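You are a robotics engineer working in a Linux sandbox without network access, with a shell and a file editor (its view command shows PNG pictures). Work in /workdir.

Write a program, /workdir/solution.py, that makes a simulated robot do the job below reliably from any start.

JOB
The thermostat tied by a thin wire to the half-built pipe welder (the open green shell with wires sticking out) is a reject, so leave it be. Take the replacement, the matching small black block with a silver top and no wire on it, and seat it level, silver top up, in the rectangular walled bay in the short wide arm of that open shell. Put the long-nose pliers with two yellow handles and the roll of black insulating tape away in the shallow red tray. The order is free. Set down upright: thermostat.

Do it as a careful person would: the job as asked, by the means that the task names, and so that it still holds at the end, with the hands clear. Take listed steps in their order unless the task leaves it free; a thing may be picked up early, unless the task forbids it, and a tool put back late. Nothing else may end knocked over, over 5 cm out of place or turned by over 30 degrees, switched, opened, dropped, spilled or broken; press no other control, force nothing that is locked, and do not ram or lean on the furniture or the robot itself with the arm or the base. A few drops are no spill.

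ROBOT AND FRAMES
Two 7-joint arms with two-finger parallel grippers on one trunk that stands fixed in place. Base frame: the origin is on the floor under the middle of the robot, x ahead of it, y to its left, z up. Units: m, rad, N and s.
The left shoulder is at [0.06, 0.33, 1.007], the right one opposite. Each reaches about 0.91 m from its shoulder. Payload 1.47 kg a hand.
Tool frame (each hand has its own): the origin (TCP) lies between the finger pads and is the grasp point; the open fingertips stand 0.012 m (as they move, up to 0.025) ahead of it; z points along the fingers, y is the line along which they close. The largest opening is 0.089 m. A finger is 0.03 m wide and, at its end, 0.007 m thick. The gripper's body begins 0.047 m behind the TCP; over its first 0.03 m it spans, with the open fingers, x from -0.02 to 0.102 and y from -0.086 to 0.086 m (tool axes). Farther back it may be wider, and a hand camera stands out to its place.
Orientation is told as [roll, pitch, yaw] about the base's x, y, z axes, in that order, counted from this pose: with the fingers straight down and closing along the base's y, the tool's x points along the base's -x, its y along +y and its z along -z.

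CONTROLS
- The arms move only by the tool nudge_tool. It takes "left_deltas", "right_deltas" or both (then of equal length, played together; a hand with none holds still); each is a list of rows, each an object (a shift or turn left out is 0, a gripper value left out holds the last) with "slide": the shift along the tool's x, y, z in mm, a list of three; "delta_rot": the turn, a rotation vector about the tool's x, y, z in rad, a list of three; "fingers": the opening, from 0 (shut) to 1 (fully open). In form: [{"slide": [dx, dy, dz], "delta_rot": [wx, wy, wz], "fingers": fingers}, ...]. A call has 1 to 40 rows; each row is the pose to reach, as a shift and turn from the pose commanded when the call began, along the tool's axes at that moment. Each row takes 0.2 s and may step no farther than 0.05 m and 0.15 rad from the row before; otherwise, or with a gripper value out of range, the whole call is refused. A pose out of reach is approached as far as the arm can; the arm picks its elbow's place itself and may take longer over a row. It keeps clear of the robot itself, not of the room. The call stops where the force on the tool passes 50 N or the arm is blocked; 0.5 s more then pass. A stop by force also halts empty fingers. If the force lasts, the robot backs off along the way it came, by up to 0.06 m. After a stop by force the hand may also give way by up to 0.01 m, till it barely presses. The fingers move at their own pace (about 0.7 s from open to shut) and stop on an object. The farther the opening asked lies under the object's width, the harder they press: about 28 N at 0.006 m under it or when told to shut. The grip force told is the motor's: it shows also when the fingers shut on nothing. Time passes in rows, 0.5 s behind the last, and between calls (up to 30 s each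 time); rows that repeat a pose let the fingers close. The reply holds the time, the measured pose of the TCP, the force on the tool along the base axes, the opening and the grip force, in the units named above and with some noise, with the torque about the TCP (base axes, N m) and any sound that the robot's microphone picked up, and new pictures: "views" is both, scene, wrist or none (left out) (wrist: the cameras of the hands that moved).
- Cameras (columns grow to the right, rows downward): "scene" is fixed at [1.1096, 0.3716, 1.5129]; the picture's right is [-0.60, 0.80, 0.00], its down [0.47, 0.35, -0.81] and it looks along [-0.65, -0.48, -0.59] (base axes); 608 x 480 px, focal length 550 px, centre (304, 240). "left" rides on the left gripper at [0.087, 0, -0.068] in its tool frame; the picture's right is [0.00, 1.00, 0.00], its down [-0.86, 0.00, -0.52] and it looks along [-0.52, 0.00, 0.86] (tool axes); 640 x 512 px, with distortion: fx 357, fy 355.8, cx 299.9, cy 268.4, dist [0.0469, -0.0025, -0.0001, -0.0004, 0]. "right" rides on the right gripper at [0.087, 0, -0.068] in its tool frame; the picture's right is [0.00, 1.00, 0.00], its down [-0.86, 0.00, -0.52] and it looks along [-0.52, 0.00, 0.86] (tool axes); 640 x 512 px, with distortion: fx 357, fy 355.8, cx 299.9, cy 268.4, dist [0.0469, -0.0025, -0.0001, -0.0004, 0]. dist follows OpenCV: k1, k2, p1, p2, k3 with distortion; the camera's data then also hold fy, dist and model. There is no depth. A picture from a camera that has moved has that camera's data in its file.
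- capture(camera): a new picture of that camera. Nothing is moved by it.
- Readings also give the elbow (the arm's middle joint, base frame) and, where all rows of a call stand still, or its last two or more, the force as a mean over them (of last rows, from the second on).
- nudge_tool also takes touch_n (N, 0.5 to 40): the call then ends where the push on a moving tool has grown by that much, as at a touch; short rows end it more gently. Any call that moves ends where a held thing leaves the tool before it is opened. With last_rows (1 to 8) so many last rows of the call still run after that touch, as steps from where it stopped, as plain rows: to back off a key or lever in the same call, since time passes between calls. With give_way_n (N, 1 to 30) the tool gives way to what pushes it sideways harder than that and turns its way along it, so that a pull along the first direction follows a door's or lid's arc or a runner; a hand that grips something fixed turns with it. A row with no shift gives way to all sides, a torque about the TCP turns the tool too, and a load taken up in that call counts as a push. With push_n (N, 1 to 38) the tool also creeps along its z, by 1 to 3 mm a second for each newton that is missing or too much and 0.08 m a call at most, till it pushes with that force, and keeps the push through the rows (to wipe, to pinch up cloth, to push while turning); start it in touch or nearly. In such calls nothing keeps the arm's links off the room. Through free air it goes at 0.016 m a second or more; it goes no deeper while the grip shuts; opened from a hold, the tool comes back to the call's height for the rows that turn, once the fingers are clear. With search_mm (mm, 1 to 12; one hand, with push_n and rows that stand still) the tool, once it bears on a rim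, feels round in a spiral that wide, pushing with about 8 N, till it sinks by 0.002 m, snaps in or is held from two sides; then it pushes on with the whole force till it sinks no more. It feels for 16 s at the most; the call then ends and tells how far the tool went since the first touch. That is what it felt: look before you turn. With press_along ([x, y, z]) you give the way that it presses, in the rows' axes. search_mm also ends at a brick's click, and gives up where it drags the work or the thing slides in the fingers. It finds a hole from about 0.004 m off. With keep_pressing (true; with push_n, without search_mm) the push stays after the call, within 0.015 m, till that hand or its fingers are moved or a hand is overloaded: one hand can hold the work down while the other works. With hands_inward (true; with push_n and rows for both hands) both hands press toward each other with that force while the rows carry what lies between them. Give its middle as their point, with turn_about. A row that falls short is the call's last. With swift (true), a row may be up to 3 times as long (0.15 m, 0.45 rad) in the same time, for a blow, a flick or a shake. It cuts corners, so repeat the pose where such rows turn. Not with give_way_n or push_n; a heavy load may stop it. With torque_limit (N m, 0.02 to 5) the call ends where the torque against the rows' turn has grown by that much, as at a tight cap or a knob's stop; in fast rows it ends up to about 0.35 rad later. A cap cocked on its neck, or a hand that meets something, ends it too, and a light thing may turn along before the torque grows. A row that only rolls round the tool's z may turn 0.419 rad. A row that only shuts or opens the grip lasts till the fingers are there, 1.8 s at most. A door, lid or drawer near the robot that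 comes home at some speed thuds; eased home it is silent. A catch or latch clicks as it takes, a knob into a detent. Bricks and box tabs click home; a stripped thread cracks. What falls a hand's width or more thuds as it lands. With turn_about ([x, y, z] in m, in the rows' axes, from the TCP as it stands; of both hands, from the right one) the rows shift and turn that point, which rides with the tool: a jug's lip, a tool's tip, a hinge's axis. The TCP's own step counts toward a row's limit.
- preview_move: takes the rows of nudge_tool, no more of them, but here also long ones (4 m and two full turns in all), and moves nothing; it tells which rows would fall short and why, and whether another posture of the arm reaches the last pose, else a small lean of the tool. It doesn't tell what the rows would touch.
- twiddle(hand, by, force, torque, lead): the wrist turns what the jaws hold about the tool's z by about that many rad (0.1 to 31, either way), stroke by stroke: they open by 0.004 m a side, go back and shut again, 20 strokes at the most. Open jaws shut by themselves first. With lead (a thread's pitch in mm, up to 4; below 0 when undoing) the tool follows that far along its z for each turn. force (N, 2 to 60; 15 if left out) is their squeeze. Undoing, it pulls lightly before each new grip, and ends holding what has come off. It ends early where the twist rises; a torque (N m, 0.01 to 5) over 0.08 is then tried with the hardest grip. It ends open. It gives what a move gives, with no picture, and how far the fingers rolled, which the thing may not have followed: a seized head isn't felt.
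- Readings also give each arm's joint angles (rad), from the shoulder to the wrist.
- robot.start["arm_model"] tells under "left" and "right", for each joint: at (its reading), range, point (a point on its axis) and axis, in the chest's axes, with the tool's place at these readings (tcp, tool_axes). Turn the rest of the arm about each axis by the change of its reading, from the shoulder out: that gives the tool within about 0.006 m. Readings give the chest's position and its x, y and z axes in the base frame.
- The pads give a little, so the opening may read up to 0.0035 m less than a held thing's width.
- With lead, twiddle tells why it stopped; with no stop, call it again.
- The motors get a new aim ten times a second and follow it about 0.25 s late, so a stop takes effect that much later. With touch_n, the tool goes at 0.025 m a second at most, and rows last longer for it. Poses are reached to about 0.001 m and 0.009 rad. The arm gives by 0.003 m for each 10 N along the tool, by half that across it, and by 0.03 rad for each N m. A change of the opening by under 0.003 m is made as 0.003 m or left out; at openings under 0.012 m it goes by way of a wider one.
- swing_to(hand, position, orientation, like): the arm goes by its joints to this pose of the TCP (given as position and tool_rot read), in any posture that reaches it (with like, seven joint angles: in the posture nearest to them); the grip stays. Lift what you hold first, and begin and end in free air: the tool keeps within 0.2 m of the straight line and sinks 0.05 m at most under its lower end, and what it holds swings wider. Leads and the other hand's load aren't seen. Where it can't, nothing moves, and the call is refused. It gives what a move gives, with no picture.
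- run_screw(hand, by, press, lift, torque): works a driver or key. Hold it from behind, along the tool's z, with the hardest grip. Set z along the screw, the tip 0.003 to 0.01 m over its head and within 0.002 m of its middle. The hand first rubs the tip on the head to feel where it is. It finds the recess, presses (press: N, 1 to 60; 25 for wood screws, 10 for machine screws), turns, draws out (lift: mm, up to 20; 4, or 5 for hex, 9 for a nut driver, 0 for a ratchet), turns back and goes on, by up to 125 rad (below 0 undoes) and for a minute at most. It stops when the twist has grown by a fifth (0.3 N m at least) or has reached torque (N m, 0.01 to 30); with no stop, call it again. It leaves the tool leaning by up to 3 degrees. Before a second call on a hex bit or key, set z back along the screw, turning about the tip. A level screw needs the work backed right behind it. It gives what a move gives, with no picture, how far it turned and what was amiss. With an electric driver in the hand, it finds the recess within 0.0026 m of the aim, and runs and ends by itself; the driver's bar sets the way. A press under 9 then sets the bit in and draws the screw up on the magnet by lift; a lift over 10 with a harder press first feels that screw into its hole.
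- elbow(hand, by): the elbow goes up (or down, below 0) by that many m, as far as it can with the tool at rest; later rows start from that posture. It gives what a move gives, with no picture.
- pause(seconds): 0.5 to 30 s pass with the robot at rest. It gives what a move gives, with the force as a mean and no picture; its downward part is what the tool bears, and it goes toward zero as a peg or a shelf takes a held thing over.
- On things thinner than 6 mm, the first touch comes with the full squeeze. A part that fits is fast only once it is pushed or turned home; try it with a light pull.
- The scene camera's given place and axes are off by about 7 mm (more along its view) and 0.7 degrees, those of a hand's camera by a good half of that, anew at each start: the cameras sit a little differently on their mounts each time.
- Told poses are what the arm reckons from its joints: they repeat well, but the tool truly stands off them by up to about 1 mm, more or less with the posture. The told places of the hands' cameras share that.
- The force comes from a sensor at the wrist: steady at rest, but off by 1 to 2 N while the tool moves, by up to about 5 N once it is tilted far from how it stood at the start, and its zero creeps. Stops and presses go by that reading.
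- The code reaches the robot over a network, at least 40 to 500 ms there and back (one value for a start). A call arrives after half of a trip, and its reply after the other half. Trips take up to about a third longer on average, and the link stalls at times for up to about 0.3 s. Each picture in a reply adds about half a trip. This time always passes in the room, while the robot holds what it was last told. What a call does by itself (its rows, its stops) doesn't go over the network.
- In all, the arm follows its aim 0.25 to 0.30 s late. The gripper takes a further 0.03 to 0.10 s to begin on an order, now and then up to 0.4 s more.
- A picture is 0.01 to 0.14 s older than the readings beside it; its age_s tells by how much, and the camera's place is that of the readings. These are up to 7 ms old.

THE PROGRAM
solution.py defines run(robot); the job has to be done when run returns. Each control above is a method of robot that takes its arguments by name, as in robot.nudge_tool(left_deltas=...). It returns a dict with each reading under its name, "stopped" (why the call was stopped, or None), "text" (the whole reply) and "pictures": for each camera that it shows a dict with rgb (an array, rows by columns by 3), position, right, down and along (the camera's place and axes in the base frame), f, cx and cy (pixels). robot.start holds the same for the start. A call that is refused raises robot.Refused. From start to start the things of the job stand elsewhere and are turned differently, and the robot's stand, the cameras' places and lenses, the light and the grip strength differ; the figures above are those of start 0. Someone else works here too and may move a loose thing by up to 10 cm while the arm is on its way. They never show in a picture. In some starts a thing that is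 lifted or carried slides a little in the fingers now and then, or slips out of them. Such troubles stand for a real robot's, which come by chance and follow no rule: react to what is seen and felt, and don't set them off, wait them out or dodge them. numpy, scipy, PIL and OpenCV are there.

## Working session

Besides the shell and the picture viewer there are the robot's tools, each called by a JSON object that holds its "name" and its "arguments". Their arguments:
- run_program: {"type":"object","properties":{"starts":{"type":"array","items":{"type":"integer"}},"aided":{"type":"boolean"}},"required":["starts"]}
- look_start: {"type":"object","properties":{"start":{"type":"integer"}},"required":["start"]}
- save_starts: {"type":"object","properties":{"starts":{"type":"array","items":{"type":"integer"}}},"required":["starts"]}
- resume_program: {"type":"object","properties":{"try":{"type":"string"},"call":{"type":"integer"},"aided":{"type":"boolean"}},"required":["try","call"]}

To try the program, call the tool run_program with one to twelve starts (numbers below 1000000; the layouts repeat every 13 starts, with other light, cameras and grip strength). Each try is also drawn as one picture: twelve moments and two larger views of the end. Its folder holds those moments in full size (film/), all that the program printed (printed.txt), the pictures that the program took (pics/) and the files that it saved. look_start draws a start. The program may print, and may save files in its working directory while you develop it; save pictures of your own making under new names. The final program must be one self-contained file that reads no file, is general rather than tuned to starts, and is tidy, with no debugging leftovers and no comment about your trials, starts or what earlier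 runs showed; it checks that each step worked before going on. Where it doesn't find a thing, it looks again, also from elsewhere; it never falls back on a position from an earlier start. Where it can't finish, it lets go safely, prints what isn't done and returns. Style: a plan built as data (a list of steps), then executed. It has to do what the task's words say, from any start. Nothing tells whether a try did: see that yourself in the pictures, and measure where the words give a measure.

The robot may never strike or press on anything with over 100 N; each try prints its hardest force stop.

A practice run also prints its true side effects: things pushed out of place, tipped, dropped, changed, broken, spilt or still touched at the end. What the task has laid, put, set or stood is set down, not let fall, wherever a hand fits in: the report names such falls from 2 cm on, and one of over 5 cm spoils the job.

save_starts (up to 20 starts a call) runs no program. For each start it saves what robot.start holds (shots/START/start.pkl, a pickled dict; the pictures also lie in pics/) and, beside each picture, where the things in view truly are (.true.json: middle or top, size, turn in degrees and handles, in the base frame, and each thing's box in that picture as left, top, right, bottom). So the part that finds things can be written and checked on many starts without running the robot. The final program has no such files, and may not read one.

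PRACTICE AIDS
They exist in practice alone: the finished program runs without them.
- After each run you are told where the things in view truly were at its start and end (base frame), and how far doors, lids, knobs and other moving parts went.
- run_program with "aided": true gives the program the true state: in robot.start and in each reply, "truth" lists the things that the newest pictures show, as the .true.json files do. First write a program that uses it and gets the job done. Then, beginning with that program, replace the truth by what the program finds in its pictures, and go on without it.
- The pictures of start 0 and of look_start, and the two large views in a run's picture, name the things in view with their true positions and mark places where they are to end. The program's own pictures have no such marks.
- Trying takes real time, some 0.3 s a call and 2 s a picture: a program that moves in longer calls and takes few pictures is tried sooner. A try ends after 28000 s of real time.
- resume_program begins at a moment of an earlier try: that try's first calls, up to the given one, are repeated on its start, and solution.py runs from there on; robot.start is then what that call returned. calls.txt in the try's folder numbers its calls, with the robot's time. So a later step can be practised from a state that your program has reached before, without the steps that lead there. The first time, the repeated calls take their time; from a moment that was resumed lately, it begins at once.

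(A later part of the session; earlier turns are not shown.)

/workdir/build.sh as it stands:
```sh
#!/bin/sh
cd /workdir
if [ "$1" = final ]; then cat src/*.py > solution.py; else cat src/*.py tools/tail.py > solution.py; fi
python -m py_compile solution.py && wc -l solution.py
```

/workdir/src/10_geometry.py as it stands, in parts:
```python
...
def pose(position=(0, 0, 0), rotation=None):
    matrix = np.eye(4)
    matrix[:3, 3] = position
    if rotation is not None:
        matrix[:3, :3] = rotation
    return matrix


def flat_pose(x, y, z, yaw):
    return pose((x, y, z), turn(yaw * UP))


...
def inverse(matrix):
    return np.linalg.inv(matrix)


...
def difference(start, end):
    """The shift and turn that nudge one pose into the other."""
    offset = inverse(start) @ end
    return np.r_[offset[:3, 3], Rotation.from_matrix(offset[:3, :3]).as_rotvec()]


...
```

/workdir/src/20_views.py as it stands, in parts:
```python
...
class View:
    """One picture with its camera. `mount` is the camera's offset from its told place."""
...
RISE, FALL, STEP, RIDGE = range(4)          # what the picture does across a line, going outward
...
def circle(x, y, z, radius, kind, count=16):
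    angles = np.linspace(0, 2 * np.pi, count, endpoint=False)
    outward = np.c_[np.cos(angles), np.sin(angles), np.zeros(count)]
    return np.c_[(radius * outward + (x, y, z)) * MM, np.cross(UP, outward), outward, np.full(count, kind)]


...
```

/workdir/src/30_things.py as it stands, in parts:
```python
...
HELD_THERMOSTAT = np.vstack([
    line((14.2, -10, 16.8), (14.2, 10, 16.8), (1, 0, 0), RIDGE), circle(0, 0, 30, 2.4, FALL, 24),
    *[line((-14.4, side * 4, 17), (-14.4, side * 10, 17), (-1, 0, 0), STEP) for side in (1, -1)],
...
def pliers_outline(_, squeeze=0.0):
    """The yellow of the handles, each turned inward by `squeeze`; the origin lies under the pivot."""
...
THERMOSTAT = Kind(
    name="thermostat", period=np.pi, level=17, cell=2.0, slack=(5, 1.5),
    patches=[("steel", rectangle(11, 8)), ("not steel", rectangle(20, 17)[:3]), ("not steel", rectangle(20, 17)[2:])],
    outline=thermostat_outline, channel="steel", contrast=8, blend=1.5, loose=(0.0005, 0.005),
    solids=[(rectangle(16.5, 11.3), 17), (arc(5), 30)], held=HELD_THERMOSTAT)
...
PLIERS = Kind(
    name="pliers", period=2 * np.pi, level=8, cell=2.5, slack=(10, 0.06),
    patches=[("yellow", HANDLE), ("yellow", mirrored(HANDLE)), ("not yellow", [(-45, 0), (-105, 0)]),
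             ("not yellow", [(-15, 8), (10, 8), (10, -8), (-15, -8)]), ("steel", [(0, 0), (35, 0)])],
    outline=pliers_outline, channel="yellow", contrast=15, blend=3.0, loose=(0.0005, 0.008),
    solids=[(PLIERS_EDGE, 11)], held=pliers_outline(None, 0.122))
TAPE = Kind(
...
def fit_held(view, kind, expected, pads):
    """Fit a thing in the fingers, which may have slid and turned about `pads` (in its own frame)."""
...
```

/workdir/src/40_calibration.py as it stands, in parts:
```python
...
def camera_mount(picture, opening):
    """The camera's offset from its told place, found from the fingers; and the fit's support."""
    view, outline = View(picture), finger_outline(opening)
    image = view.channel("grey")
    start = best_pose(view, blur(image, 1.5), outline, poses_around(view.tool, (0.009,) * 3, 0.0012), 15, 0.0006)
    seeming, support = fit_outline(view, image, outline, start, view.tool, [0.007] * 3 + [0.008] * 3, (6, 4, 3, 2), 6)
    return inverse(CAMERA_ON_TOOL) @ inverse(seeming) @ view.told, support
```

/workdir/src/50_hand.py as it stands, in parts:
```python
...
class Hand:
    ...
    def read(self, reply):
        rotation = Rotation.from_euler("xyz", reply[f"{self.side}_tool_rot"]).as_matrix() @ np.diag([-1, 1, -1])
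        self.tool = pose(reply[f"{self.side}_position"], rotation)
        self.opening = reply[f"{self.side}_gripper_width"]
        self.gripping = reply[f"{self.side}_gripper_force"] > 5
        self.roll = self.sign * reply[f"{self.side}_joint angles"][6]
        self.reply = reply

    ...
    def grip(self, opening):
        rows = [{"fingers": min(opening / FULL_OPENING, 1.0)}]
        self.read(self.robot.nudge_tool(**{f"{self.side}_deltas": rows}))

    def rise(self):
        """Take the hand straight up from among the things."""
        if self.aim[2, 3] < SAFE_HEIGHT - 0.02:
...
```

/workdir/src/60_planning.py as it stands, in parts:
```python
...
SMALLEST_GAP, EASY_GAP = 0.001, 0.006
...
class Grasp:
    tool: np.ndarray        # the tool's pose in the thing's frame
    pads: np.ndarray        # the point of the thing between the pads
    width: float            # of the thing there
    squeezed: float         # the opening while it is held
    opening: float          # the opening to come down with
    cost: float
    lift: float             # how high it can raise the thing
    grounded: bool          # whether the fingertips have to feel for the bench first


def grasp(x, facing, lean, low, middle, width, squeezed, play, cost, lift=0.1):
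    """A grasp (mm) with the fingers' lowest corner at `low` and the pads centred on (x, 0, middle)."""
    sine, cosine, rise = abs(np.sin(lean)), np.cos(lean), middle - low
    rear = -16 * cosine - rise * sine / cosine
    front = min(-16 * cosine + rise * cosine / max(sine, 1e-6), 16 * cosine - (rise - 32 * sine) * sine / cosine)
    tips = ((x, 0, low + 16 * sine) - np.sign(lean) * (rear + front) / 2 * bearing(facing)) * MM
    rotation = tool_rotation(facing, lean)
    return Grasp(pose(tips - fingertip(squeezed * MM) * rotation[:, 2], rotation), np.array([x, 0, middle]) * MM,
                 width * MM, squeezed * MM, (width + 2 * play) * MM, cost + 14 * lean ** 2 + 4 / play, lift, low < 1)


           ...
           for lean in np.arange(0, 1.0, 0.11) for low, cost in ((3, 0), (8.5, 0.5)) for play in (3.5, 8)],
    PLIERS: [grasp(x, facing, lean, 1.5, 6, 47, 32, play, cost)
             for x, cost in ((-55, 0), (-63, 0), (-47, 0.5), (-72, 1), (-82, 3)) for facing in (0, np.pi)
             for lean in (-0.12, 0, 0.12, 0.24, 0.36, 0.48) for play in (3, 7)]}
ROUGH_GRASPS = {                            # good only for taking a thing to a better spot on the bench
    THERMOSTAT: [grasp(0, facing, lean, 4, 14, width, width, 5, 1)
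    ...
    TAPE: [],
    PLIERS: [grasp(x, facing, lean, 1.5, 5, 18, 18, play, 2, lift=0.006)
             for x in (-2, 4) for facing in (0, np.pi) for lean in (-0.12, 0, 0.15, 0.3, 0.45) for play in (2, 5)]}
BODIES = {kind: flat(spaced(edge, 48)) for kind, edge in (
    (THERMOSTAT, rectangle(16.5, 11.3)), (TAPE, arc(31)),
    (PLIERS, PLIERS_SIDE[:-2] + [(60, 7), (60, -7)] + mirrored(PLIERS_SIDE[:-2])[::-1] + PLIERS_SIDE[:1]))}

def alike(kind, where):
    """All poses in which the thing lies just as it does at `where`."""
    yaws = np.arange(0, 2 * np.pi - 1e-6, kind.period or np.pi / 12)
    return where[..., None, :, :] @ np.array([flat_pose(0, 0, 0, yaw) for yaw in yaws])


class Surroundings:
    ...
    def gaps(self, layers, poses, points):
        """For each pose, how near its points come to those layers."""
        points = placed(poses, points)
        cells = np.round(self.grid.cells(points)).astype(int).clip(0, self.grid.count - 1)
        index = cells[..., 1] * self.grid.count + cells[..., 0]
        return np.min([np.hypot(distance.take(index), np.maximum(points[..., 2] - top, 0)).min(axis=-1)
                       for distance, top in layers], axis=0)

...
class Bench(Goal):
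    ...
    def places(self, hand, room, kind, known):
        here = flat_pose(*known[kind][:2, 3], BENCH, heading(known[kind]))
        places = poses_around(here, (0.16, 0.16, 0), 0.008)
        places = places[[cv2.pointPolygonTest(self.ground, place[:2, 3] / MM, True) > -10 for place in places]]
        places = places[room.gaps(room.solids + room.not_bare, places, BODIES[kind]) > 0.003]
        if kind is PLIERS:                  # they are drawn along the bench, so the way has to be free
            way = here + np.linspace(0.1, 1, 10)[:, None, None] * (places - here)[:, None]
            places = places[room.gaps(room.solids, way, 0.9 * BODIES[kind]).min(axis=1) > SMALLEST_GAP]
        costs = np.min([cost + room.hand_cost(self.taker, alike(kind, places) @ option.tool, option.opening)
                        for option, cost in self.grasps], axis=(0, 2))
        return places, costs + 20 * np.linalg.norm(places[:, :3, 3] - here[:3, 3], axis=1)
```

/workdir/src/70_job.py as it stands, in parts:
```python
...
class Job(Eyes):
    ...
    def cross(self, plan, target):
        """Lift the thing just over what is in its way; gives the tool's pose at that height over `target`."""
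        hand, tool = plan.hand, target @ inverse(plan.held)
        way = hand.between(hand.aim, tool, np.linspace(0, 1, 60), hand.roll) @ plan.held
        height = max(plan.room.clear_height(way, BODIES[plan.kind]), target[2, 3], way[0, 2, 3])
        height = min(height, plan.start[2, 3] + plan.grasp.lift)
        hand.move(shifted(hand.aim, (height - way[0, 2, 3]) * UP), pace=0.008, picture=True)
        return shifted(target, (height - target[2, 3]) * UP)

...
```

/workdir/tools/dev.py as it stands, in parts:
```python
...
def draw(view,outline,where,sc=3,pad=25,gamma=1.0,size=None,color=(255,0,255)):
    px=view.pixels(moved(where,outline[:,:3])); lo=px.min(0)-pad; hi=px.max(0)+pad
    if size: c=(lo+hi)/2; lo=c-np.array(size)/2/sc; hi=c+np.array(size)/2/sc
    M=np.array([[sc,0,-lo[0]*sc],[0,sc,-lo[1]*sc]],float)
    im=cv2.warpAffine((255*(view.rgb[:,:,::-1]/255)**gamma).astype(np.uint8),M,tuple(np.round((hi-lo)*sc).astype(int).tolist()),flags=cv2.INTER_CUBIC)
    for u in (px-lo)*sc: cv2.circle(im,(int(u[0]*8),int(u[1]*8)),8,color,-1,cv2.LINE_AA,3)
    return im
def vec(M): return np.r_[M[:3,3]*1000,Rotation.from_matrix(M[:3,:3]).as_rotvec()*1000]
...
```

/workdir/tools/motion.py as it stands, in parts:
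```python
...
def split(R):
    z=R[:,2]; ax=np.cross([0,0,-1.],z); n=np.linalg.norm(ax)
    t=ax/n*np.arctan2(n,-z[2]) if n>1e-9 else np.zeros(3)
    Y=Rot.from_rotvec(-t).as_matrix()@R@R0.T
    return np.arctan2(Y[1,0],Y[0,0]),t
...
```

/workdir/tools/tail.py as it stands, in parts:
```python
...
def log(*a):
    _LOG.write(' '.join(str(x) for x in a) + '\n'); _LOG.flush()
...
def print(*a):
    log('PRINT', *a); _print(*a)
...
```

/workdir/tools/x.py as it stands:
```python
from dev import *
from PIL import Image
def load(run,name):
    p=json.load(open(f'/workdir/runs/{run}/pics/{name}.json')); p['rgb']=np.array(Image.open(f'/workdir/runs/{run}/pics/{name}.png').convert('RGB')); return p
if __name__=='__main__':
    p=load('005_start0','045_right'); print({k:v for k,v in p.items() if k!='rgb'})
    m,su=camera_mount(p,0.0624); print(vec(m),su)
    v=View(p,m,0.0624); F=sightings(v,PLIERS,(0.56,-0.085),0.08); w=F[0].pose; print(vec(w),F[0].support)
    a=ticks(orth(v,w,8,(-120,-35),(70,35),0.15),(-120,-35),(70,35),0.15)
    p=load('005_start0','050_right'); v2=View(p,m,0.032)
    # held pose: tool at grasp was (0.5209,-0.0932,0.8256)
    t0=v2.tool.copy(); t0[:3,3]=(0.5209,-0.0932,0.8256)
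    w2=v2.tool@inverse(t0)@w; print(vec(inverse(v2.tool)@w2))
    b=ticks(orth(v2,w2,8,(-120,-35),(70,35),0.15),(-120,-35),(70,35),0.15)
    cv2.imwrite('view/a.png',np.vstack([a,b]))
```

```bash
cd /workdir && grep -E "RES|SET|LOCATED|pick" runs/009_start3/log.txt | cut -c1-200; sed -n '/=== option -63 0 0$/,/=== option -63 0 0.12/p' runs/009_start3/log.txt | cut -c1-200
```

```text
LOCATED pliers [666.2 -87.  800.1   0.1   2.1] TRUE [0.642, -0.078, 0.805] yaw -178.0 tilt 0 [0.668, -0.085, 0.8]
RES up -63 0 w 0.032 exp [666.7 -87.7 838.8   0.3   1.6] TRUE [0.643, -0.082, 0.843] yaw -171.0 tilt 0 [0.67, -0.086, 0.838]
RES shaken -63 0 w 0.032 exp [666.5 -87.7 838.3   0.3   1.6] TRUE [0.643, -0.082, 0.843] yaw -170.0 tilt 0 [0.67, -0.085, 0.838]
SET DOWN pliers 0.5 above; off [ 0.8  0.4  0.5 -2.  -2.   2.5]
LOCATED pliers [655.7 -66.2 800.    0.    2.3] TRUE [0.631, -0.057, 0.805] yaw -178.0 tilt 0 [0.658, -0.064, 0.8]
RES up -63 0.12 w 0.0317 exp [656.4 -65.9 838.6   0.3   2.2] TRUE [0.633, -0.061, 0.843] yaw -170.0 tilt 0 [0.66, -0.064, 0.839]
RES shaken -63 0.12 w 0.0317 exp [656.  -66.5 838.8   0.3   2.2] TRUE [0.633, -0.061, 0.843] yaw -170.0 tilt 0 [0.66, -0.065, 0.839]
SET DOWN pliers 0.2 above; off [ 0.3  0.4  0.2  2.  -1.   1.7]
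LOCATED pliers [655.4 -64.8 800.    0.    2.9] TRUE [0.631, -0.056, 0.805] yaw -177.0 tilt 0 [0.657, -0.063, 0.8]
RES up -63 0.24 w 0.0308 exp [655.6 -65.4 838.8   0.3   2.9] TRUE [0.634, -0.06, 0.843] yaw -169.0 tilt 0 [0.661, -0.063, 0.839]
RES shaken -63 0.24 w 0.0308 exp [655.2 -65.3 837.7   0.4   2.9] TRUE [0.633, -0.06, 0.842] yaw -169.0 tilt 0 [0.66, -0.063, 0.838]
SET DOWN pliers 0.4 above; off [ 0.4  0.4  0.4  1.9 -1.  -0.1]
LOCATED pliers [656.8 -64.6 800.    0.1   2.3] TRUE [0.632, -0.055, 0.805] yaw -178.0 tilt 0 [0.659, -0.062, 0.8]
RES up -63 0.48 w 0.0304 exp [656.9 -65.7 838.7   0.2   2.1] TRUE [0.634, -0.06, 0.843] yaw -170.0 tilt 0 [0.661, -0.063, 0.839]
RES shaken -63 0.48 w 0.0304 exp [657.  -65.4 838.5   0.3   2.2] TRUE [0.634, -0.059, 0.843] yaw -170.0 tilt 0 [0.661, -0.063, 0.838]
SET DOWN pliers 0.7 above; off [ 0.2 -0.3  0.7 -4.4 -5.  -3.9]
LOCATED pliers [655.5 -65.7 800.    0.    1.6] TRUE [0.631, -0.056, 0.805] yaw -178.0 tilt 0 [0.657, -0.064, 0.8]
RES up -47 0 w 0.0324 exp [656.6 -66.6 838.6   0.    1.3] TRUE [0.633, -0.061, 0.843] yaw -172.0 tilt 0 [0.66, -0.065, 0.839]
RES shaken -47 0 w 0.0324 exp [656.7 -67.3 838.3   0.3   1.2] TRUE [0.633, -0.061, 0.843] yaw -171.0 tilt 0 [0.66, -0.066, 0.838]
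SET DOWN pliers 0.1 above; off [ 0.8  0.   0.1 -0.  -2.  -2.5]
LOCATED pliers [654.6 -65.3 800.1   0.1   2.5] TRUE [0.63, -0.056, 0.805] yaw -177.0 tilt 0 [0.657, -0.063, 0.8]
RES up -47 0.24 w 0.0324 exp [655.2 -65.4 838.8   0.1   2.5] TRUE [0.632, -0.06, 0.843] yaw -170.0 tilt 0 [0.659, -0.064, 0.839]
RES shaken -47 0.24 w 0.0324 exp [655.5 -66.  838.6   0.2   2.2] TRUE [0.632, -0.061, 0.843] yaw -170.0 tilt 0 [0.659, -0.064, 0.839]
SET DOWN pliers 0.6 above; off [ 0.7  0.1  0.6  2.9 -6.  -1.8]
LOCATED pliers [655.2 -65.  800.1   0.1   3. ] TRUE [0.63, -0.056, 0.805] yaw -177.0 tilt 0 [0.657, -0.063, 0.8]
RES up -82 0 w 0.0301 exp [654.7 -66.  838.1   0.3   2.4] TRUE [0.632, -0.059, 0.843] yaw -169.0 tilt 0 [0.659, -0.062, 0.838]
RES shaken -82 0 w 0.0301 exp [655.1 -66.4 837.6   0.4   2.2] TRUE [0.632, -0.06, 0.842] yaw -169.0 tilt 0 [0.659, -0.063, 0.837]
SET DOWN pliers 0.4 above; off [ 0.3 -0.2  0.4  0.   0.  -4.5]
LOCATED pliers [655.1 -64.4 800.    0.    3.4] TRUE [0.631, -0.055, 0.805] yaw -177.0 tilt 0 [0.657, -0.062, 0.8]
pick the fingers did not close on the pliers
RES trouble -82 0.24 the right arm did not get there
LOCATED pliers [660.5 -58.7 800.    0.    2.6] TRUE [0.636, -0.05, 0.805] yaw -177.0 tilt 0 [0.663, -0.057, 0.8]
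RES up -4 0 w 0.0173 exp [661.5 -59.2 840.4   0.5   2.4] TRUE [0.634, -0.053, 0.844] yaw -172.0 tilt 0 [0.662, -0.058, 0.84]
RES shaken -4 0 w 0.0173 exp [661.3 -58.5 840.3   0.5   2.1] TRUE [0.635, -0.053, 0.845] yaw -172.0 tilt 0 [0.662, -0.057, 0.84]
SET DOWN pliers 0.4 above; off [ 0.2 -0.   0.4 -3.  -0.   3.5]
LOCATED pliers [651.2 -64.  800.    0.1   7.9] TRUE [0.626, -0.057, 0.805] yaw -172.0 tilt 0 [0.653, -0.062, 0.8]
RES up -4 0.24 w 0.0173 exp [651.6 -63.8 839.7   0.2   7.5] TRUE [0.626, -0.06, 0.844] yaw -168.0 tilt 0 [0.653, -0.063, 0.84]
RES shaken -4 0.24 w 0.0173 exp [651.9 -64.1 839.8   0.5   7.5] TRUE [0.626, -0.06, 0.844] yaw -168.0 tilt 0 [0.653, -0.063, 0.84]
SET DOWN pliers 0.1 above; off [ 0.3  0.4  0.1 -2.9 -3.   3.7]
LOCATED pliers [654.3 -64.8 800.    0.    7.8] TRUE [0.629, -0.058, 0.805] yaw -172.0 tilt 0 [0.656, -0.063, 0.8]
RES up -4 0.48 w 0.0164 exp [654.7 -64.6 839.8   0.2   7.6] TRUE [0.629, -0.06, 0.844] yaw -169.0 tilt 2 [0.657, -0.064, 0.84]
RES shaken -4 0.48 w 0.0164 exp [655.1 -64.8 840.    0.2   7.2] TRUE [0.63, -0.06, 0.844] yaw -170.0 tilt 2 [0.657, -0.064, 0.84]
SET DOWN pliers 0.2 above; off [-0.4  0.2  0.2  1.8 -2.  -3.6]
LOCATED pliers [653.2 -64.9 800.    0.    0.3] TRUE [0.629, -0.055, 0.805] yaw -180.0 tilt 0 [0.656, -0.063, 0.8]
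RES up -24 0 w 0.0259 exp [655.2 -65.1 839.8   0.4  -0.1] TRUE [0.629, -0.059, 0.844] yaw -173.0 tilt 0 [0.656, -0.064, 0.84]
RES shaken -24 0 w 0.0259 exp [655.  -65.5 839.1   0.3  -0.2] TRUE [0.629, -0.059, 0.844] yaw -173.0 tilt 0 [0.656, -0.064, 0.839]
SET DOWN pliers 0.1 above; off [ 0.1  0.3  0.1  2.  -0.  -2.5]
LOCATED pliers [652.5 -64.7 800.1   0.1   3.8] TRUE [0.627, -0.056, 0.805] yaw -176.0 tilt 0 [0.654, -0.063, 0.8]
RES up -24 0.36 w 0.0232 exp [653.  -65.7 839.    0.2   3.9] TRUE [0.629, -0.061, 0.844] yaw -171.0 tilt 0 [0.656, -0.065, 0.839]
RES shaken -24 0.36 w 0.0236 exp [653.1 -65.2 839.7   0.1   3.7] TRUE [0.629, -0.061, 0.845] yaw -171.0 tilt 0 [0.656, -0.065, 0.84]
SET DOWN pliers -0.1 above; off [ 0.1  0.4 -0.1  0.   2.  -4.5]
=== option -63 0 0
  #3 16.3 nudge r n=9 [0.5697, -0.1091, 0.9657] w 0.0364 0.1 F [-0.4, -0.6, 0.1] q [0.8, 0.1, -0.4, 2.0, 0.0, 0.7, -0.0] el 1.2929  PIC 
    spot pliers r=0.13 0.2s 0.98*0.92 [666.2 -87.  800.1   0.1   2.1] 0.78*0.67 [ 529.5  -91.9  800.     0.  -178. ]
    spot tray r=0.012 0.1s
LOCATED pliers [666.2 -87.  800.1   0.1   2.1] TRUE [0.642, -0.078, 0.805] yaw -178.0 tilt 0 [0.668, -0.085, 0.8]
  #4 19.7 nudge r n=6 [0.6035, -0.0893, 0.8792] w 0.0592 0.1 F [-0.2, -0.2, 0.2] q [0.8, 0.5, -0.4, 1.6, 0.2, 1.0, 0.2] el 1.235  PIC 
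    refit pliers support 0.81 moved [ 1.3 -0.5  0.2 -0.5  4.7 -6.6] TRUE [0.642, -0.078, 0.805] yaw -178.0 tilt 0 [0.668, -0.085, 0.8]
  #5 20.9 nudge r n=2 [0.605, -0.0901, 0.8545] w 0.0592 0.1 F [-0.2, -0.5, 0.4] q [0.7, 0.6, -0.4, 1.6, 0.3, 1.0, 0.2] el 1.227   
  #6 22.8 nudge r n=6 [0.6044, -0.0893, 0.8255] w 0.0592 0.0 F [-0.2, -0.2, 0.1] q [0.7, 0.6, -0.4, 1.7, 0.3, 0.9, 0.2] el 1.2189 touch  
  #7 24.8 nudge r n=7 [0.6048, -0.0892, 0.8207] w 0.0592 0.3 F [-0.3, -0.5, 0.6] q [0.7, 0.6, -0.4, 1.7, 0.3, 0.9, 0.2] el 1.2171 touch  stopped in row 7 (right hand): the force on the tool changed by
  #8 25.7 nudge r n=1 [0.6046, -0.0892, 0.8225] w 0.0592 0.0 F [-0.1, -0.2, 0.3] q [0.7, 0.6, -0.4, 1.7, 0.3, 0.9, 0.2] el 1.218   
  #9 27.8 nudge r n=1 [0.6055, -0.0892, 0.8241] w 0.032 26.1 F [0.4, -1.0, 3.0] q [0.7, 0.6, -0.4, 1.7, 0.3, 0.9, 0.2] el 1.218    heard: thud
  #10 29.7 nudge r n=6 [0.6047, -0.0894, 0.8628] w 0.032 26.2 F [0.0, -0.3, -1.2] q [0.7, 0.6, -0.4, 1.6, 0.2, 1.0, 0.2] el 1.23  PIC 
RES up -63 0 w 0.032 exp [666.7 -87.7 838.8   0.3   1.6] TRUE [0.643, -0.082, 0.843] yaw -171.0 tilt 0 [0.67, -0.086, 0.838]
  #11 32.9 nudge r n=12 [0.6045, -0.0894, 0.8623] w 0.032 26.1 F [0.0, -0.6, -1.5] q [0.7, 0.6, -0.4, 1.6, 0.2, 1.0, 0.2] el 1.2299  PIC 
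RES shaken -63 0 w 0.032 exp [666.5 -87.7 838.3   0.3   1.6] TRUE [0.643, -0.082, 0.843] yaw -170.0 tilt 0 [0.67, -0.085, 0.838]
  #12 34.4 nudge r n=3 [0.593, -0.0657, 0.8642] w 0.032 25.7 F [-0.1, -0.5, -1.7] q [0.8, 0.6, -0.4, 1.6, 0.2, 1.0, 0.3] el 1.2309   
  #13 37.0 nudge r n=9 [0.593, -0.0665, 0.8309] w 0.032 26.1 F [-0.3, -0.4, -1.5] q [0.8, 0.6, -0.4, 1.7, 0.3, 0.9, 0.3] el 1.221 touch  
  #14 39.1 nudge r n=10 [0.5935, -0.0664, 0.8241] w 0.032 25.8 F [0.1, -0.2, -0.3] q [0.8, 0.6, -0.4, 1.7, 0.3, 0.9, 0.3] el 1.22 touch  stopped in row 7 (right hand): the force on the tool changed by
SET DOWN pliers 0.5 above; off [ 0.8  0.4  0.5 -2.  -2.   2.5]
  #15 40.2 nudge r n=1 [0.5935, -0.0664, 0.8242] w 0.0508 0.1 F [-0.1, -0.3, 0.3] q [0.8, 0.6, -0.4, 1.7, 0.3, 0.9, 0.3] el 1.22   
  #16 41.9 nudge r n=5 [0.5927, -0.0671, 0.8851] w 0.0508 0.0 F [-0.5, 0.1, -0.4] q [0.8, 0.5, -0.4, 1.6, 0.2, 1.0, 0.3] el 1.237   
=== option -63 0 0.12
```

```bash
cd /workdir && sed -n '/=== option -82 0 0.24/,/=== option -4 0 0$/p' runs/009_start3/log.txt | cut -c1-260; grep -n "heard" runs/009_start3/log.txt | cut -c1-100
```

```text
=== option -82 0 0.24
  #101 213.9 nudge r n=5 [0.5613, -0.0923, 0.9655] w 0.0356 0.2 F [-0.1, -1.0, 0.0] q [0.5, 0.1, -0.1, 2.0, 0.0, 0.8, -0.0] el 1.293  PIC 
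    spot pliers r=0.13 0.6s 0.98*0.91 [655.1 -64.4 800.    0.    3.4] 0.81*0.85 [655.6 -64.4 800.    0.    3.3] 0.80*0.69 [ 519.   -72.3  800.     0.  -176.7]
    spot tray r=0.012 0.3s
LOCATED pliers [655.1 -64.4 800.    0.    3.4] TRUE [0.631, -0.055, 0.805] yaw -177.0 tilt 0 [0.657, -0.062, 0.8]
  #102 219.2 nudge r n=5 [0.5687, -0.0691, 0.8814] w 0.0589 0.0 F [-0.1, -0.6, 0.0] q [0.6, 0.3, -0.1, 2.0, -0.1, 0.6, 0.5] el 1.2721  PIC 
    refit pliers support 0.91 moved [ 0.8 -0.2 -0.  -0.1  0.1 -3.8] TRUE [0.631, -0.055, 0.805] yaw -177.0 tilt 0 [0.657, -0.062, 0.8]
  #103 220.5 nudge r n=2 [0.5753, -0.0687, 0.8588] w 0.0589 0.0 F [0.0, -0.7, 0.4] q [0.6, 0.4, -0.1, 2.0, -0.1, 0.6, 0.5] el 1.2641   
  #104 222.6 nudge r n=7 [0.5751, -0.0687, 0.8271] w 0.0589 0.1 F [-0.1, -0.4, 0.0] q [0.6, 0.4, -0.1, 2.0, -0.1, 0.5, 0.6] el 1.2549 touch  
  #105 224.4 nudge r n=6 [0.5753, -0.0686, 0.8235] w 0.0589 0.1 F [-0.3, -0.8, 0.4] q [0.6, 0.4, -0.1, 2.0, -0.1, 0.5, 0.6] el 1.2541 touch  stopped in row 6 (right hand): the force on the tool changed by as much as was asked; the commanded pose now l
  #106 225.3 nudge r n=1 [0.575, -0.0688, 0.8254] w 0.0589 0.1 F [0.2, -0.7, -0.3] q [0.6, 0.4, -0.1, 2.0, -0.1, 0.5, 0.6] el 1.2549   
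  #107 226.8 nudge r n=1 [0.5767, -0.0667, 0.8356] w 0.0 22.6 F [-0.9, -0.7, 1.6] q [0.6, 0.4, -0.1, 2.0, -0.1, 0.5, 0.6] el 1.257   stopped in row 1 (right hand): the force on the tool passed its limit at 50 N (the readings are from after the heard: thud
pick the fingers did not close on the pliers
  #108 228.5 nudge r n=1 [0.5771, -0.0675, 0.8347] w 0.0508 0.1 F [0.0, -1.0, 0.1] q [0.6, 0.4, -0.1, 2.0, -0.1, 0.5, 0.6] el 1.257   
  #109 230.0 nudge r n=4 [0.576, -0.0678, 0.8943] w 0.0508 0.1 F [0.2, -0.6, -0.2] q [0.6, 0.3, -0.1, 2.0, -0.1, 0.7, 0.5] el 1.273   
RES trouble -82 0.24 the right arm did not get there
=== option -4 0 0
17:  #9 27.8 nudge r n=1 [0.6055, -0.0892, 0.8241] w 0.032 26.1 F [0.4, -1.0, 3.0] q [0.7, 0.6, -0.4
39:  #23 55.8 nudge r n=1 [0.5917, -0.0685, 0.8258] w 0.0317 28.0 F [0.3, -0.6, 3.6] q [0.8, 0.5, -0
61:  #37 84.2 nudge r n=1 [0.5941, -0.0678, 0.827] w 0.0308 28.0 F [-1.2, -1.2, 4.3] q [0.8, 0.5, -0
83:  #51 112.0 nudge r n=1 [0.5932, -0.0671, 0.8282] w 0.0304 28.3 F [0.2, 0.5, 1.9] q [0.8, 0.4, -0
105:  #65 140.3 nudge r n=1 [0.6109, -0.067, 0.8241] w 0.0324 27.6 F [0.7, -0.5, 3.3] q [0.6, 0.6, -
127:  #79 168.8 nudge r n=1 [0.6097, -0.0673, 0.8267] w 0.0324 27.5 F [0.1, -1.4, 3.8] q [0.6, 0.5, 
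149:  #93 198.2 nudge r n=1 [0.5754, -0.0689, 0.8241] w 0.0301 27.5 F [0.3, -1.0, 2.9] q [0.6, 0.5, 
171:  #107 226.8 nudge r n=1 [0.5767, -0.0667, 0.8356] w 0.0 22.6 F [-0.9, -0.7, 1.6] q [0.6, 0.4, -
253:  #158 326.0 nudge r n=1 [0.6317, -0.0647, 0.8246] w 0.0259 28.6 F [-0.4, 0.6, 2.1] q [0.4, 0.7,
275:  #172 353.5 nudge r n=1 [0.6295, -0.0664, 0.8283] w 0.0232 28.2 F [-0.3, -0.4, 1.1] q [0.5, 0.5
```

```bash
cd /workdir && cat >> tools/x.py <<'E'
def pics(run):
    """list of (n, reply, side, view) for a logged run"""
    import re
    rec=dict(pickle.load(open(f'/workdir/runs/{run}/rec.pkl','rb')))
    ns=[int(m.group(1)) for m in re.finditer(r'#(\d+) .*(PIC|capture)',open(f'/workdir/runs/{run}/log.txt').read())]
    files=[f.split('/')[-1][:-4] for f in sorted(glob.glob(f'/workdir/runs/{run}/pics/*.png')) if '/000_' not in f]
    assert len(ns)==len(files),(len(ns),len(files))
    out=[];mounts={};rgb={}
    for n,f in zip(ns,files):
        side=f.split('_')[1]; p=load(run,f); r=rec[n] if n in rec else rec[n-1]
        if side=='scene': continue
        if side not in mounts: mounts[side]=camera_mount(p,r[side+'_gripper_width'])[0]
        v=View(p,mounts[side],r[side+'_gripper_width'],rgb.get(side)); rgb[side]=v.bench_rgb
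        v.n,v.reply,v.side,v.file=n,r,side,f; v.T={t['name']:t for t in r.get('truth',[])}
        out.append(v)
    return {v.n:v for v in out}
E
python - <<'E'
import re
s=open('/workdir/tools/x.py').read()
i=s.index("if __name__"); j=s.index("def pics")
open('/workdir/tools/x.py','w').write(s[:i]+s[j:])
E
cat > tools/t6.py <<'E'
from x import *
V=pics('009_start3'); ims=[]
for n,v in V.items():
    if v.reply['right_gripper_force']<5 or v.opening<0.028: continue
    a=v.T['long-nose pliers']; p=np.array(v.T['long-nose pliers moving arm']['pivot'])+(-0.0018,-0.002,0)
    t=flat_pose(*p,np.radians(a['yaw']+180-7))
    pads=np.array([(inverse(t)@v.tool@[0,0,0.02,1])[0],0,0.005])
    w,s=fit_held(v,PLIERS,t@pose((-0.002,0,0)),pads)
    print(n,f'{s:.2f}',difference(t@pose(pads),w@pose(pads))*1e3)
    ims.append(draw(v,PLIERS.held,t,sc=1,size=(400,420)))
cv2.imwrite('view/a.png',np.vstack([np.hstack(ims[0:8:2]),np.hstack(ims[6:14:2])]))
V=pics('008_start3'); ims=[]
for n in (11,12):
    v=V[n]; a=v.T['spare thermostat']
    t=flat_pose(*(np.array(a['centre'])+(-0.0023,-0.0005,-0.0152)),np.radians(a['yaw']))@pose((-0.0012,0,0))
    t=min(alike(THERMOSTAT,t),key=lambda m:-(m[:3,0]@v.tool[:3,0]))
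    print(vec(inverse(v.tool)@t))
    ims.append(draw(v,THERMOSTAT.held,t,sc=4,size=(640,640)))
cv2.imwrite('view/b.png',np.hstack(ims))
E
python tools/t6.py
```

```text
10 0.69 [-0.39 -0.41 -0.51  0.41 27.36  1.44]
11 0.73 [-0.58 -0.66 -1.08  0.49 26.17 -6.72]
24 0.76 [-0.   -0.46 -1.38  0.14 22.74 -4.22]
25 0.74 [-0.11  0.03 -1.34 -0.07 22.26 -2.33]
38 0.73 [ 0.01 -0.1  -1.12 -0.09 17.43 -6.39]
39 0.74 [ 0.37 -0.26 -1.05 -0.06 22.24 -2.98]
52 0.85 [  0.83  -0.53  -2.16   0.05  87.89 -11.84]
53 0.77 [ 0.94 -0.43 -0.53  0.09 11.56 -1.87]
66 0.68 [-0.95 -0.76 -1.36  0.55 16.53  7.92]
67 0.65 [-0.87  0.31 -0.83  0.37 26.57 -6.64]
80 0.78 [-0.31  0.26 -1.27  0.04 13.97 -4.66]
81 0.77 [ 0.06 -0.05 -1.45  0.15 12.67 -3.71]
94 0.76 [-0.35 -0.9  -0.26  0.   31.09 -6.25]
95 0.68 [ 0.93 -0.34  0.39 -0.04 36.72 -3.37]
[    2.42    -0.84    35.74 -3141.53    -2.95    -2.95]
[    2.74     0.19    36.23 -3136.15     2.97     2.39]
```

View /workdir/view/a.png

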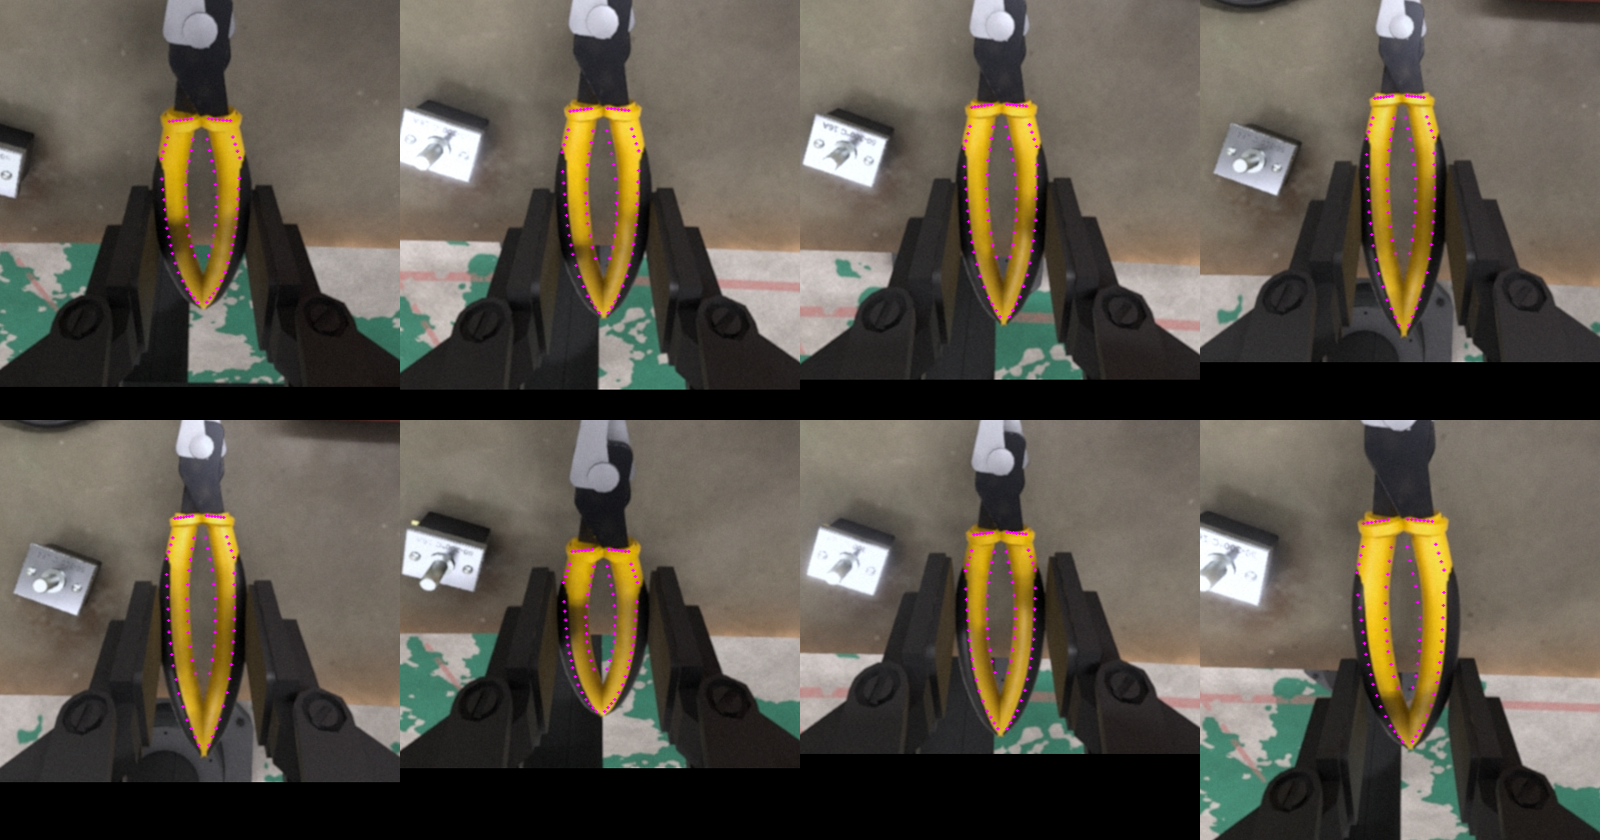

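View /workdir/view/b.png

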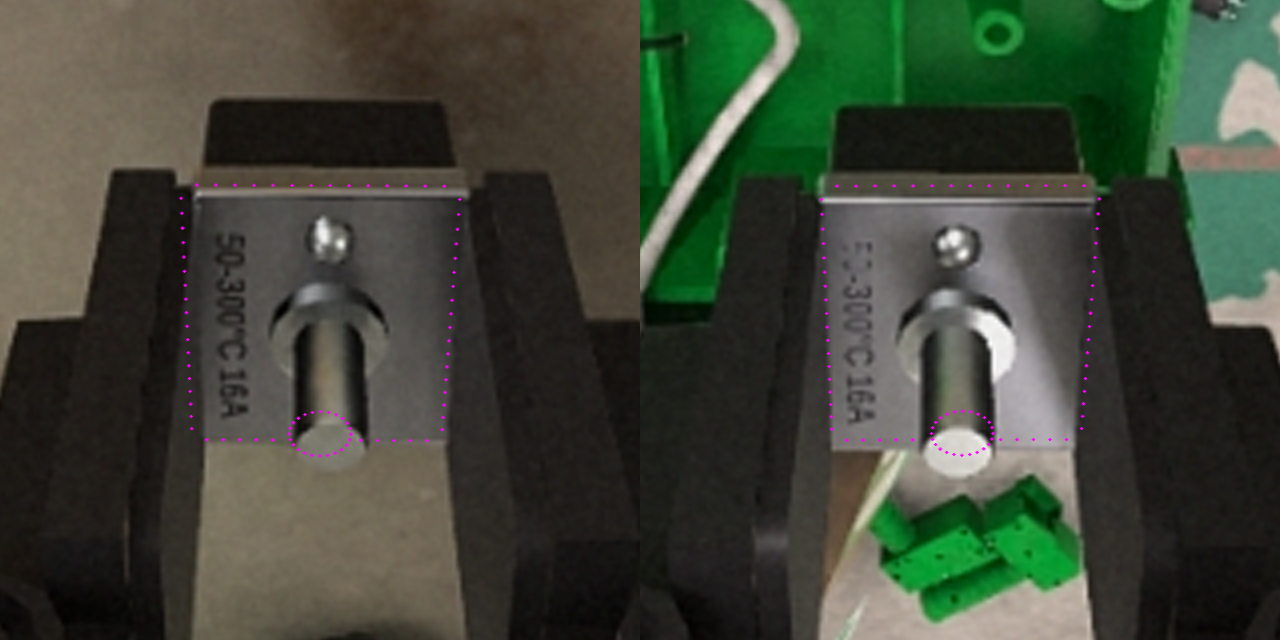

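```bash
cd /workdir && python - <<'E'
def sub(p, *pairs):
    s=open(p).read()
    for a,b in pairs:
        assert s.count(a)==1,(p,a,s.count(a))
        s=s.replace(a,b)
    open(p,'w').write(s)
open('tools/sub.py','w').write('''def sub(p, *pairs):
    p='/workdir/'+p
    s=open(p).read()
    for a,b in pairs:
        assert s.count(a)==1,(p,a,s.count(a))
        s=s.replace(a,b)
    open(p,'w').write(s)
''')
sub('src/60_planning.py',
("    lift: float             # how high it can raise the thing\n",""),
("play, cost, lift=0.1):","play, cost):"),
("4 / play, lift, low < 1)","4 / play, low == 0)"),
("""    PLIERS: [grasp(x, facing, lean, 1.5, 6, 47, 32, play, cost)
             for x, cost in ((-55, 0), (-63, 0), (-47, 0.5), (-72, 1), (-82, 3)) for facing in (0, np.pi)
             for lean in (-0.12, 0, 0.12, 0.24, 0.36, 0.48) for play in (3, 7)]}
""","""    PLIERS: [grasp(x, facing, lean, 0, 4.5, 47, 32, play, cost)
             for x, cost in ((-55, 0), (-62, 0), (-47, 0.5), (-72, 1), (-82, 3)) for facing in (0, np.pi)
             for lean in (-0.12, 0, 0.12, 0.24, 0.36, 0.48) for play in (3, 7)
             if (x + 62) * lean * np.cos(facing) >= 0]}     # a raised edge of the pads would ride up the handles' bulge
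"""),
("""    PLIERS: [grasp(x, facing, lean, 1.5, 5, 18, 18, play, 2, lift=0.006)
             for x in (-2, 4)""","""    PLIERS: [grasp(x, facing, lean, 0, 4.5, 18, 17, play, 2)
             for x in (-4, 2)"""),
("[(60, 7), (60, -7)]","[(62, 7), (62, -7)]"),
("""        if kind is PLIERS:                  # they are drawn along the bench, so the way has to be free
            way = here + np.linspace(0.1, 1, 10)[:, None, None] * (places - here)[:, None]
            places = places[room.gaps(room.solids, way, 0.9 * BODIES[kind]).min(axis=1) > SMALLEST_GAP]
""",""),
)
sub('src/70_job.py',
("        height = min(height, plan.start[2, 3] + plan.grasp.lift)\n",""))
sub('src/30_things.py',
("circle(0, 0, 30, 2.4, FALL, 24)","circle(0, 0, 30.7, 2.5, FALL, 24)"),
("held=pliers_outline(None, 0.122))","held=pliers_outline(None, 0.122) + 0.002 * np.eye(10)[0])"))
sub('src/50_hand.py',
("""        self.read(self.robot.nudge_tool(**{f"{self.side}_deltas": rows}))
""","""        self.read(self.robot.nudge_tool(**{f"{self.side}_deltas": rows}))
        if self.reply["stopped"]:
            self.aim = self.tool
"""))
E
cat > tools/brief.py <<'E'
import sys,glob,re
for run in sys.argv[1:]:
  for d in sorted(glob.glob(f'/workdir/runs/{run}*'),key=lambda d:int(d.split('start')[1])):
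    L=open(d+'/log.txt').read().split('\n'); print('=====',d.split('/')[-1], [l for l in L if l.startswith('  #')][-1].split()[:2])
    for l in L:
        if l.startswith('PRINT done'): continue
        if l.startswith(('PRINT','Trace','SET')) or 'Error' in l: print(l[:170])
        elif l.startswith('PLAN'): print(re.sub(r'start \[.*?\] place \[.*?\] ','',l))
        elif 'left the tool' in l or 'limit' in l or 'blocked' in l: print(re.sub(r' q \[.*?\]','',l)[:200])
E
./build.sh && python tools/p1.py 2>&1 | tail -40 | cut -c1-200
```

```text
1351 solution.py
1 thermostat 0 cost 3.2 grasp x 0 z 36 open 37 lean 0 pickgap 24.0 placegap 2.8 bodygap 2.0 turn -129 at (0 0) 1.4 0.0 0.0
1 tape 0 cost 15.1 grasp x 1 z 34 open 78 lean 26 pickgap 11.2 placegap 4.0 bodygap 7.0 turn -61 at (-24 36) 1.2 3.1 0.0
1 pliers 0 cost 5.7 grasp x -61 z 28 open 61 lean 14 pickgap 73.9 placegap 3.0 bodygap 4.0 turn 52 at (18 17) 1.3 0.1 0.0
2 thermostat 0 cost 3.1 grasp x 0 z 36 open 37 lean 0 pickgap 35.6 placegap 2.8 bodygap 2.0 turn 20 at (0 -0) 1.4 0.0 0.0
2 tape 0 cost 8.0 grasp x -3 z 26 open 78 lean 13 pickgap 82.0 placegap 3.2 bodygap 6.6 turn 25 at (-24 -34) 1.2 10.1 0.0
2 pliers 0 cost 4.2 grasp x -62 z 25 open 61 lean 0 pickgap 38.7 placegap 6.0 bodygap 3.6 turn 104 at (19 -19) 1.3 0.1 0.0
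3 thermostat 0 cost 4.1 grasp x 0 z 36 open 37 lean 0 pickgap 44.6 placegap 2.2 bodygap 2.0 turn 35 at (-0 -0) 1.2 0.0 0.0
3 tape 0 cost 9.1 grasp x -2 z 27 open 78 lean 20 pickgap 56.2 placegap 5.0 bodygap 14.0 turn 13 at (-16 -34) 1.1 5.0 0.0
3 pliers 0 cost 4.3 grasp x -65 z 26 open 61 lean 7 pickgap 52.5 placegap 9.2 bodygap 2.0 turn 21 at (28 -22) 1.4 0.1 0.0
4 thermostat 0 cost 4.8 grasp x 0 z 36 open 37 lean 0 pickgap 24.8 placegap 2.0 bodygap 2.0 turn 33 at (0 0) 1.4 0.0 0.0
4 tape 0 cost 15.1 grasp x 0 z 34 open 78 lean 31 pickgap 43.8 placegap 4.0 bodygap 7.0 turn -2 at (-12 -44) 1.0 4.5 0.0
4 pliers 0 cost 4.7 grasp x -61 z 29 open 61 lean 21 pickgap 53.0 placegap 12.0 bodygap 3.0 turn 23 at (24 -21) 1.4 0.1 0.0
5 thermostat 0 cost 3.9 grasp x 0 z 36 open 37 lean 0 pickgap 32.2 placegap 2.2 bodygap 2.0 turn -22 at (0 0) 1.3 0.0 0.0
5 tape 0 cost 6.4 grasp x -3 z 26 open 78 lean 12 pickgap 55.8 placegap 4.0 bodygap 13.0 turn 28 at (18 -38) 1.2 7.5 0.0
5 pliers 0 cost 2.7 grasp x -62 z 25 open 61 lean 0 pickgap 40.5 placegap 11.4 bodygap 3.0 turn -33 at (-22 -21) 1.5 0.1 0.0
6 thermostat 0 cost 3.2 grasp x 0 z 36 open 37 lean 0 pickgap 57.3 placegap 2.8 bodygap 2.2 turn -128 at (0 0) 0.9 0.0 0.0
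6 tape 0 cost 9.0 grasp x 2 z 33 open 78 lean 19 pickgap 6.9 placegap 3.1 bodygap 11.0 turn -58 at (-20 40) 1.0 5.1 0.0
6 pliers 0 cost 3.2 grasp x -61 z 28 open 53 lean 14 pickgap 77.4 placegap 6.2 bodygap 4.2 turn 57 at (19 20) 1.9 0.2 0.0
7 thermostat 0 cost 4.2 grasp x 0 z 36 open 37 lean 0 pickgap 50.0 placegap 3.0 bodygap 2.0 turn 32 at (0 -0) 1.3 0.0 0.0
7 tape 0 cost 7.9 grasp x -2 z 25 open 78 lean 7 pickgap 49.3 placegap 5.0 bodygap 14.0 turn 28 at (18 36) 1.1 5.2 0.0
   relocate [ 72.   -40.    -0.03  -0.17   1.33  -0.  ] 15.556612723537713 [    4.46    -0.      27.11    -0.   -2991.59    -0.  ]
7 pliers 0 cost 4.7 grasp x -63 z 29 open 61 lean 21 pickgap 23.0 placegap 11.8 bodygap 3.0 turn 29 at (-23 21) 1.2 0.0 0.3
8 thermostat 0 cost 3.0 grasp x 0 z 36 open 37 lean 0 pickgap 23.6 placegap 2.8 bodygap 2.0 turn -60 at (0 0) 1.7 0.0 0.0
8 tape 0 cost 10.1 grasp x -1 z 28 open 78 lean 26 pickgap 61.5 placegap 5.0 bodygap 5.4 turn 11 at (-10 -46) 1.4 7.3 0.0
8 pliers 0 cost 4.6 grasp x -65 z 26 open 61 lean 7 pickgap 65.9 placegap 14.8 bodygap 2.2 turn 38 at (24 -19) 1.4 0.1 0.0
9 thermostat 0 cost 3.0 grasp x 0 z 36 open 37 lean 0 pickgap 7.7 placegap 2.8 bodygap 2.0 turn -88 at (0 0) 1.3 0.0 0.0
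9 tape 0 cost 11.1 grasp x -2 z 27 open 78 lean 19 pickgap 67.4 placegap 2.0 bodygap 13.0 turn 31 at (18 -38) 1.9 2.9 0.0
9 pliers 0 cost 3.1 grasp x -61 z 28 open 61 lean 14 pickgap 71.1 placegap 5.0 bodygap 3.6 turn 43 at (-21 -21) 1.6 0.1 0.0
10 thermostat 0 cost 3.9 grasp x 0 z 36 open 37 lean 0 pickgap 25.2 placegap 2.8 bodygap 2.0 turn -45 at (0 0) 1.2 0.0 0.0
10 tape 0 cost 19.0 grasp x -2 z 29 open 78 lean 38 pickgap 87.5 placegap 4.4 bodygap 7.4 turn -1 at (-10 -44) 1.0 6.0 0.0
10 pliers 0 cost 7.6 grasp x -61 z 29 open 61 lean 21 pickgap 35.6 placegap 12.4 bodygap 2.0 turn 44 at (27 -22) 1.7 0.2 0.0
11 thermostat 0 cost 3.2 grasp x 0 z 36 open 37 lean 0 pickgap 58.9 placegap 2.8 bodygap 2.0 turn 39 at (0 -0) 1.3 0.0 0.0
11 tape 0 cost 19.1 grasp x -5 z 34 open 78 lean 51 pickgap 7.2 placegap 4.0 bodygap 8.0 turn -15 at (-18 -44) 1.1 5.8 0.0
11 pliers 0 cost 2.9 grasp x -61 z 29 open 61 lean 21 pickgap 5.0 placegap 9.0 bodygap 5.0 turn 28 at (20 -21) 1.7 0.1 0.0
   relocate [ 16.   -96.    -0.28  -0.36   0.53  -0.  ] 13.305831708269253 [   -0.      -4.56    32.9  -2001.65 -2001.65  -405.76]
12 thermostat 0 cost 3.0 grasp x 0 z 36 open 37 lean 0 pickgap 7.0 placegap 2.8 bodygap 2.0 turn -56 at (0 -0) 1.8 0.0 0.1
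12 tape 0 cost 24.6 grasp x -1 z 29 open 78 lean 32 pickgap 88.2 placegap 2.0 bodygap 10.2 turn -40 at (-20 -36) 1.5 0.6 0.0
12 pliers 0 cost 10.3 grasp x -62 z 29 open 61 lean 28 pickgap 91.0 placegap 5.0 bodygap 2.2 turn -38 at (17 -13) 1.1 0.2 0.0
```

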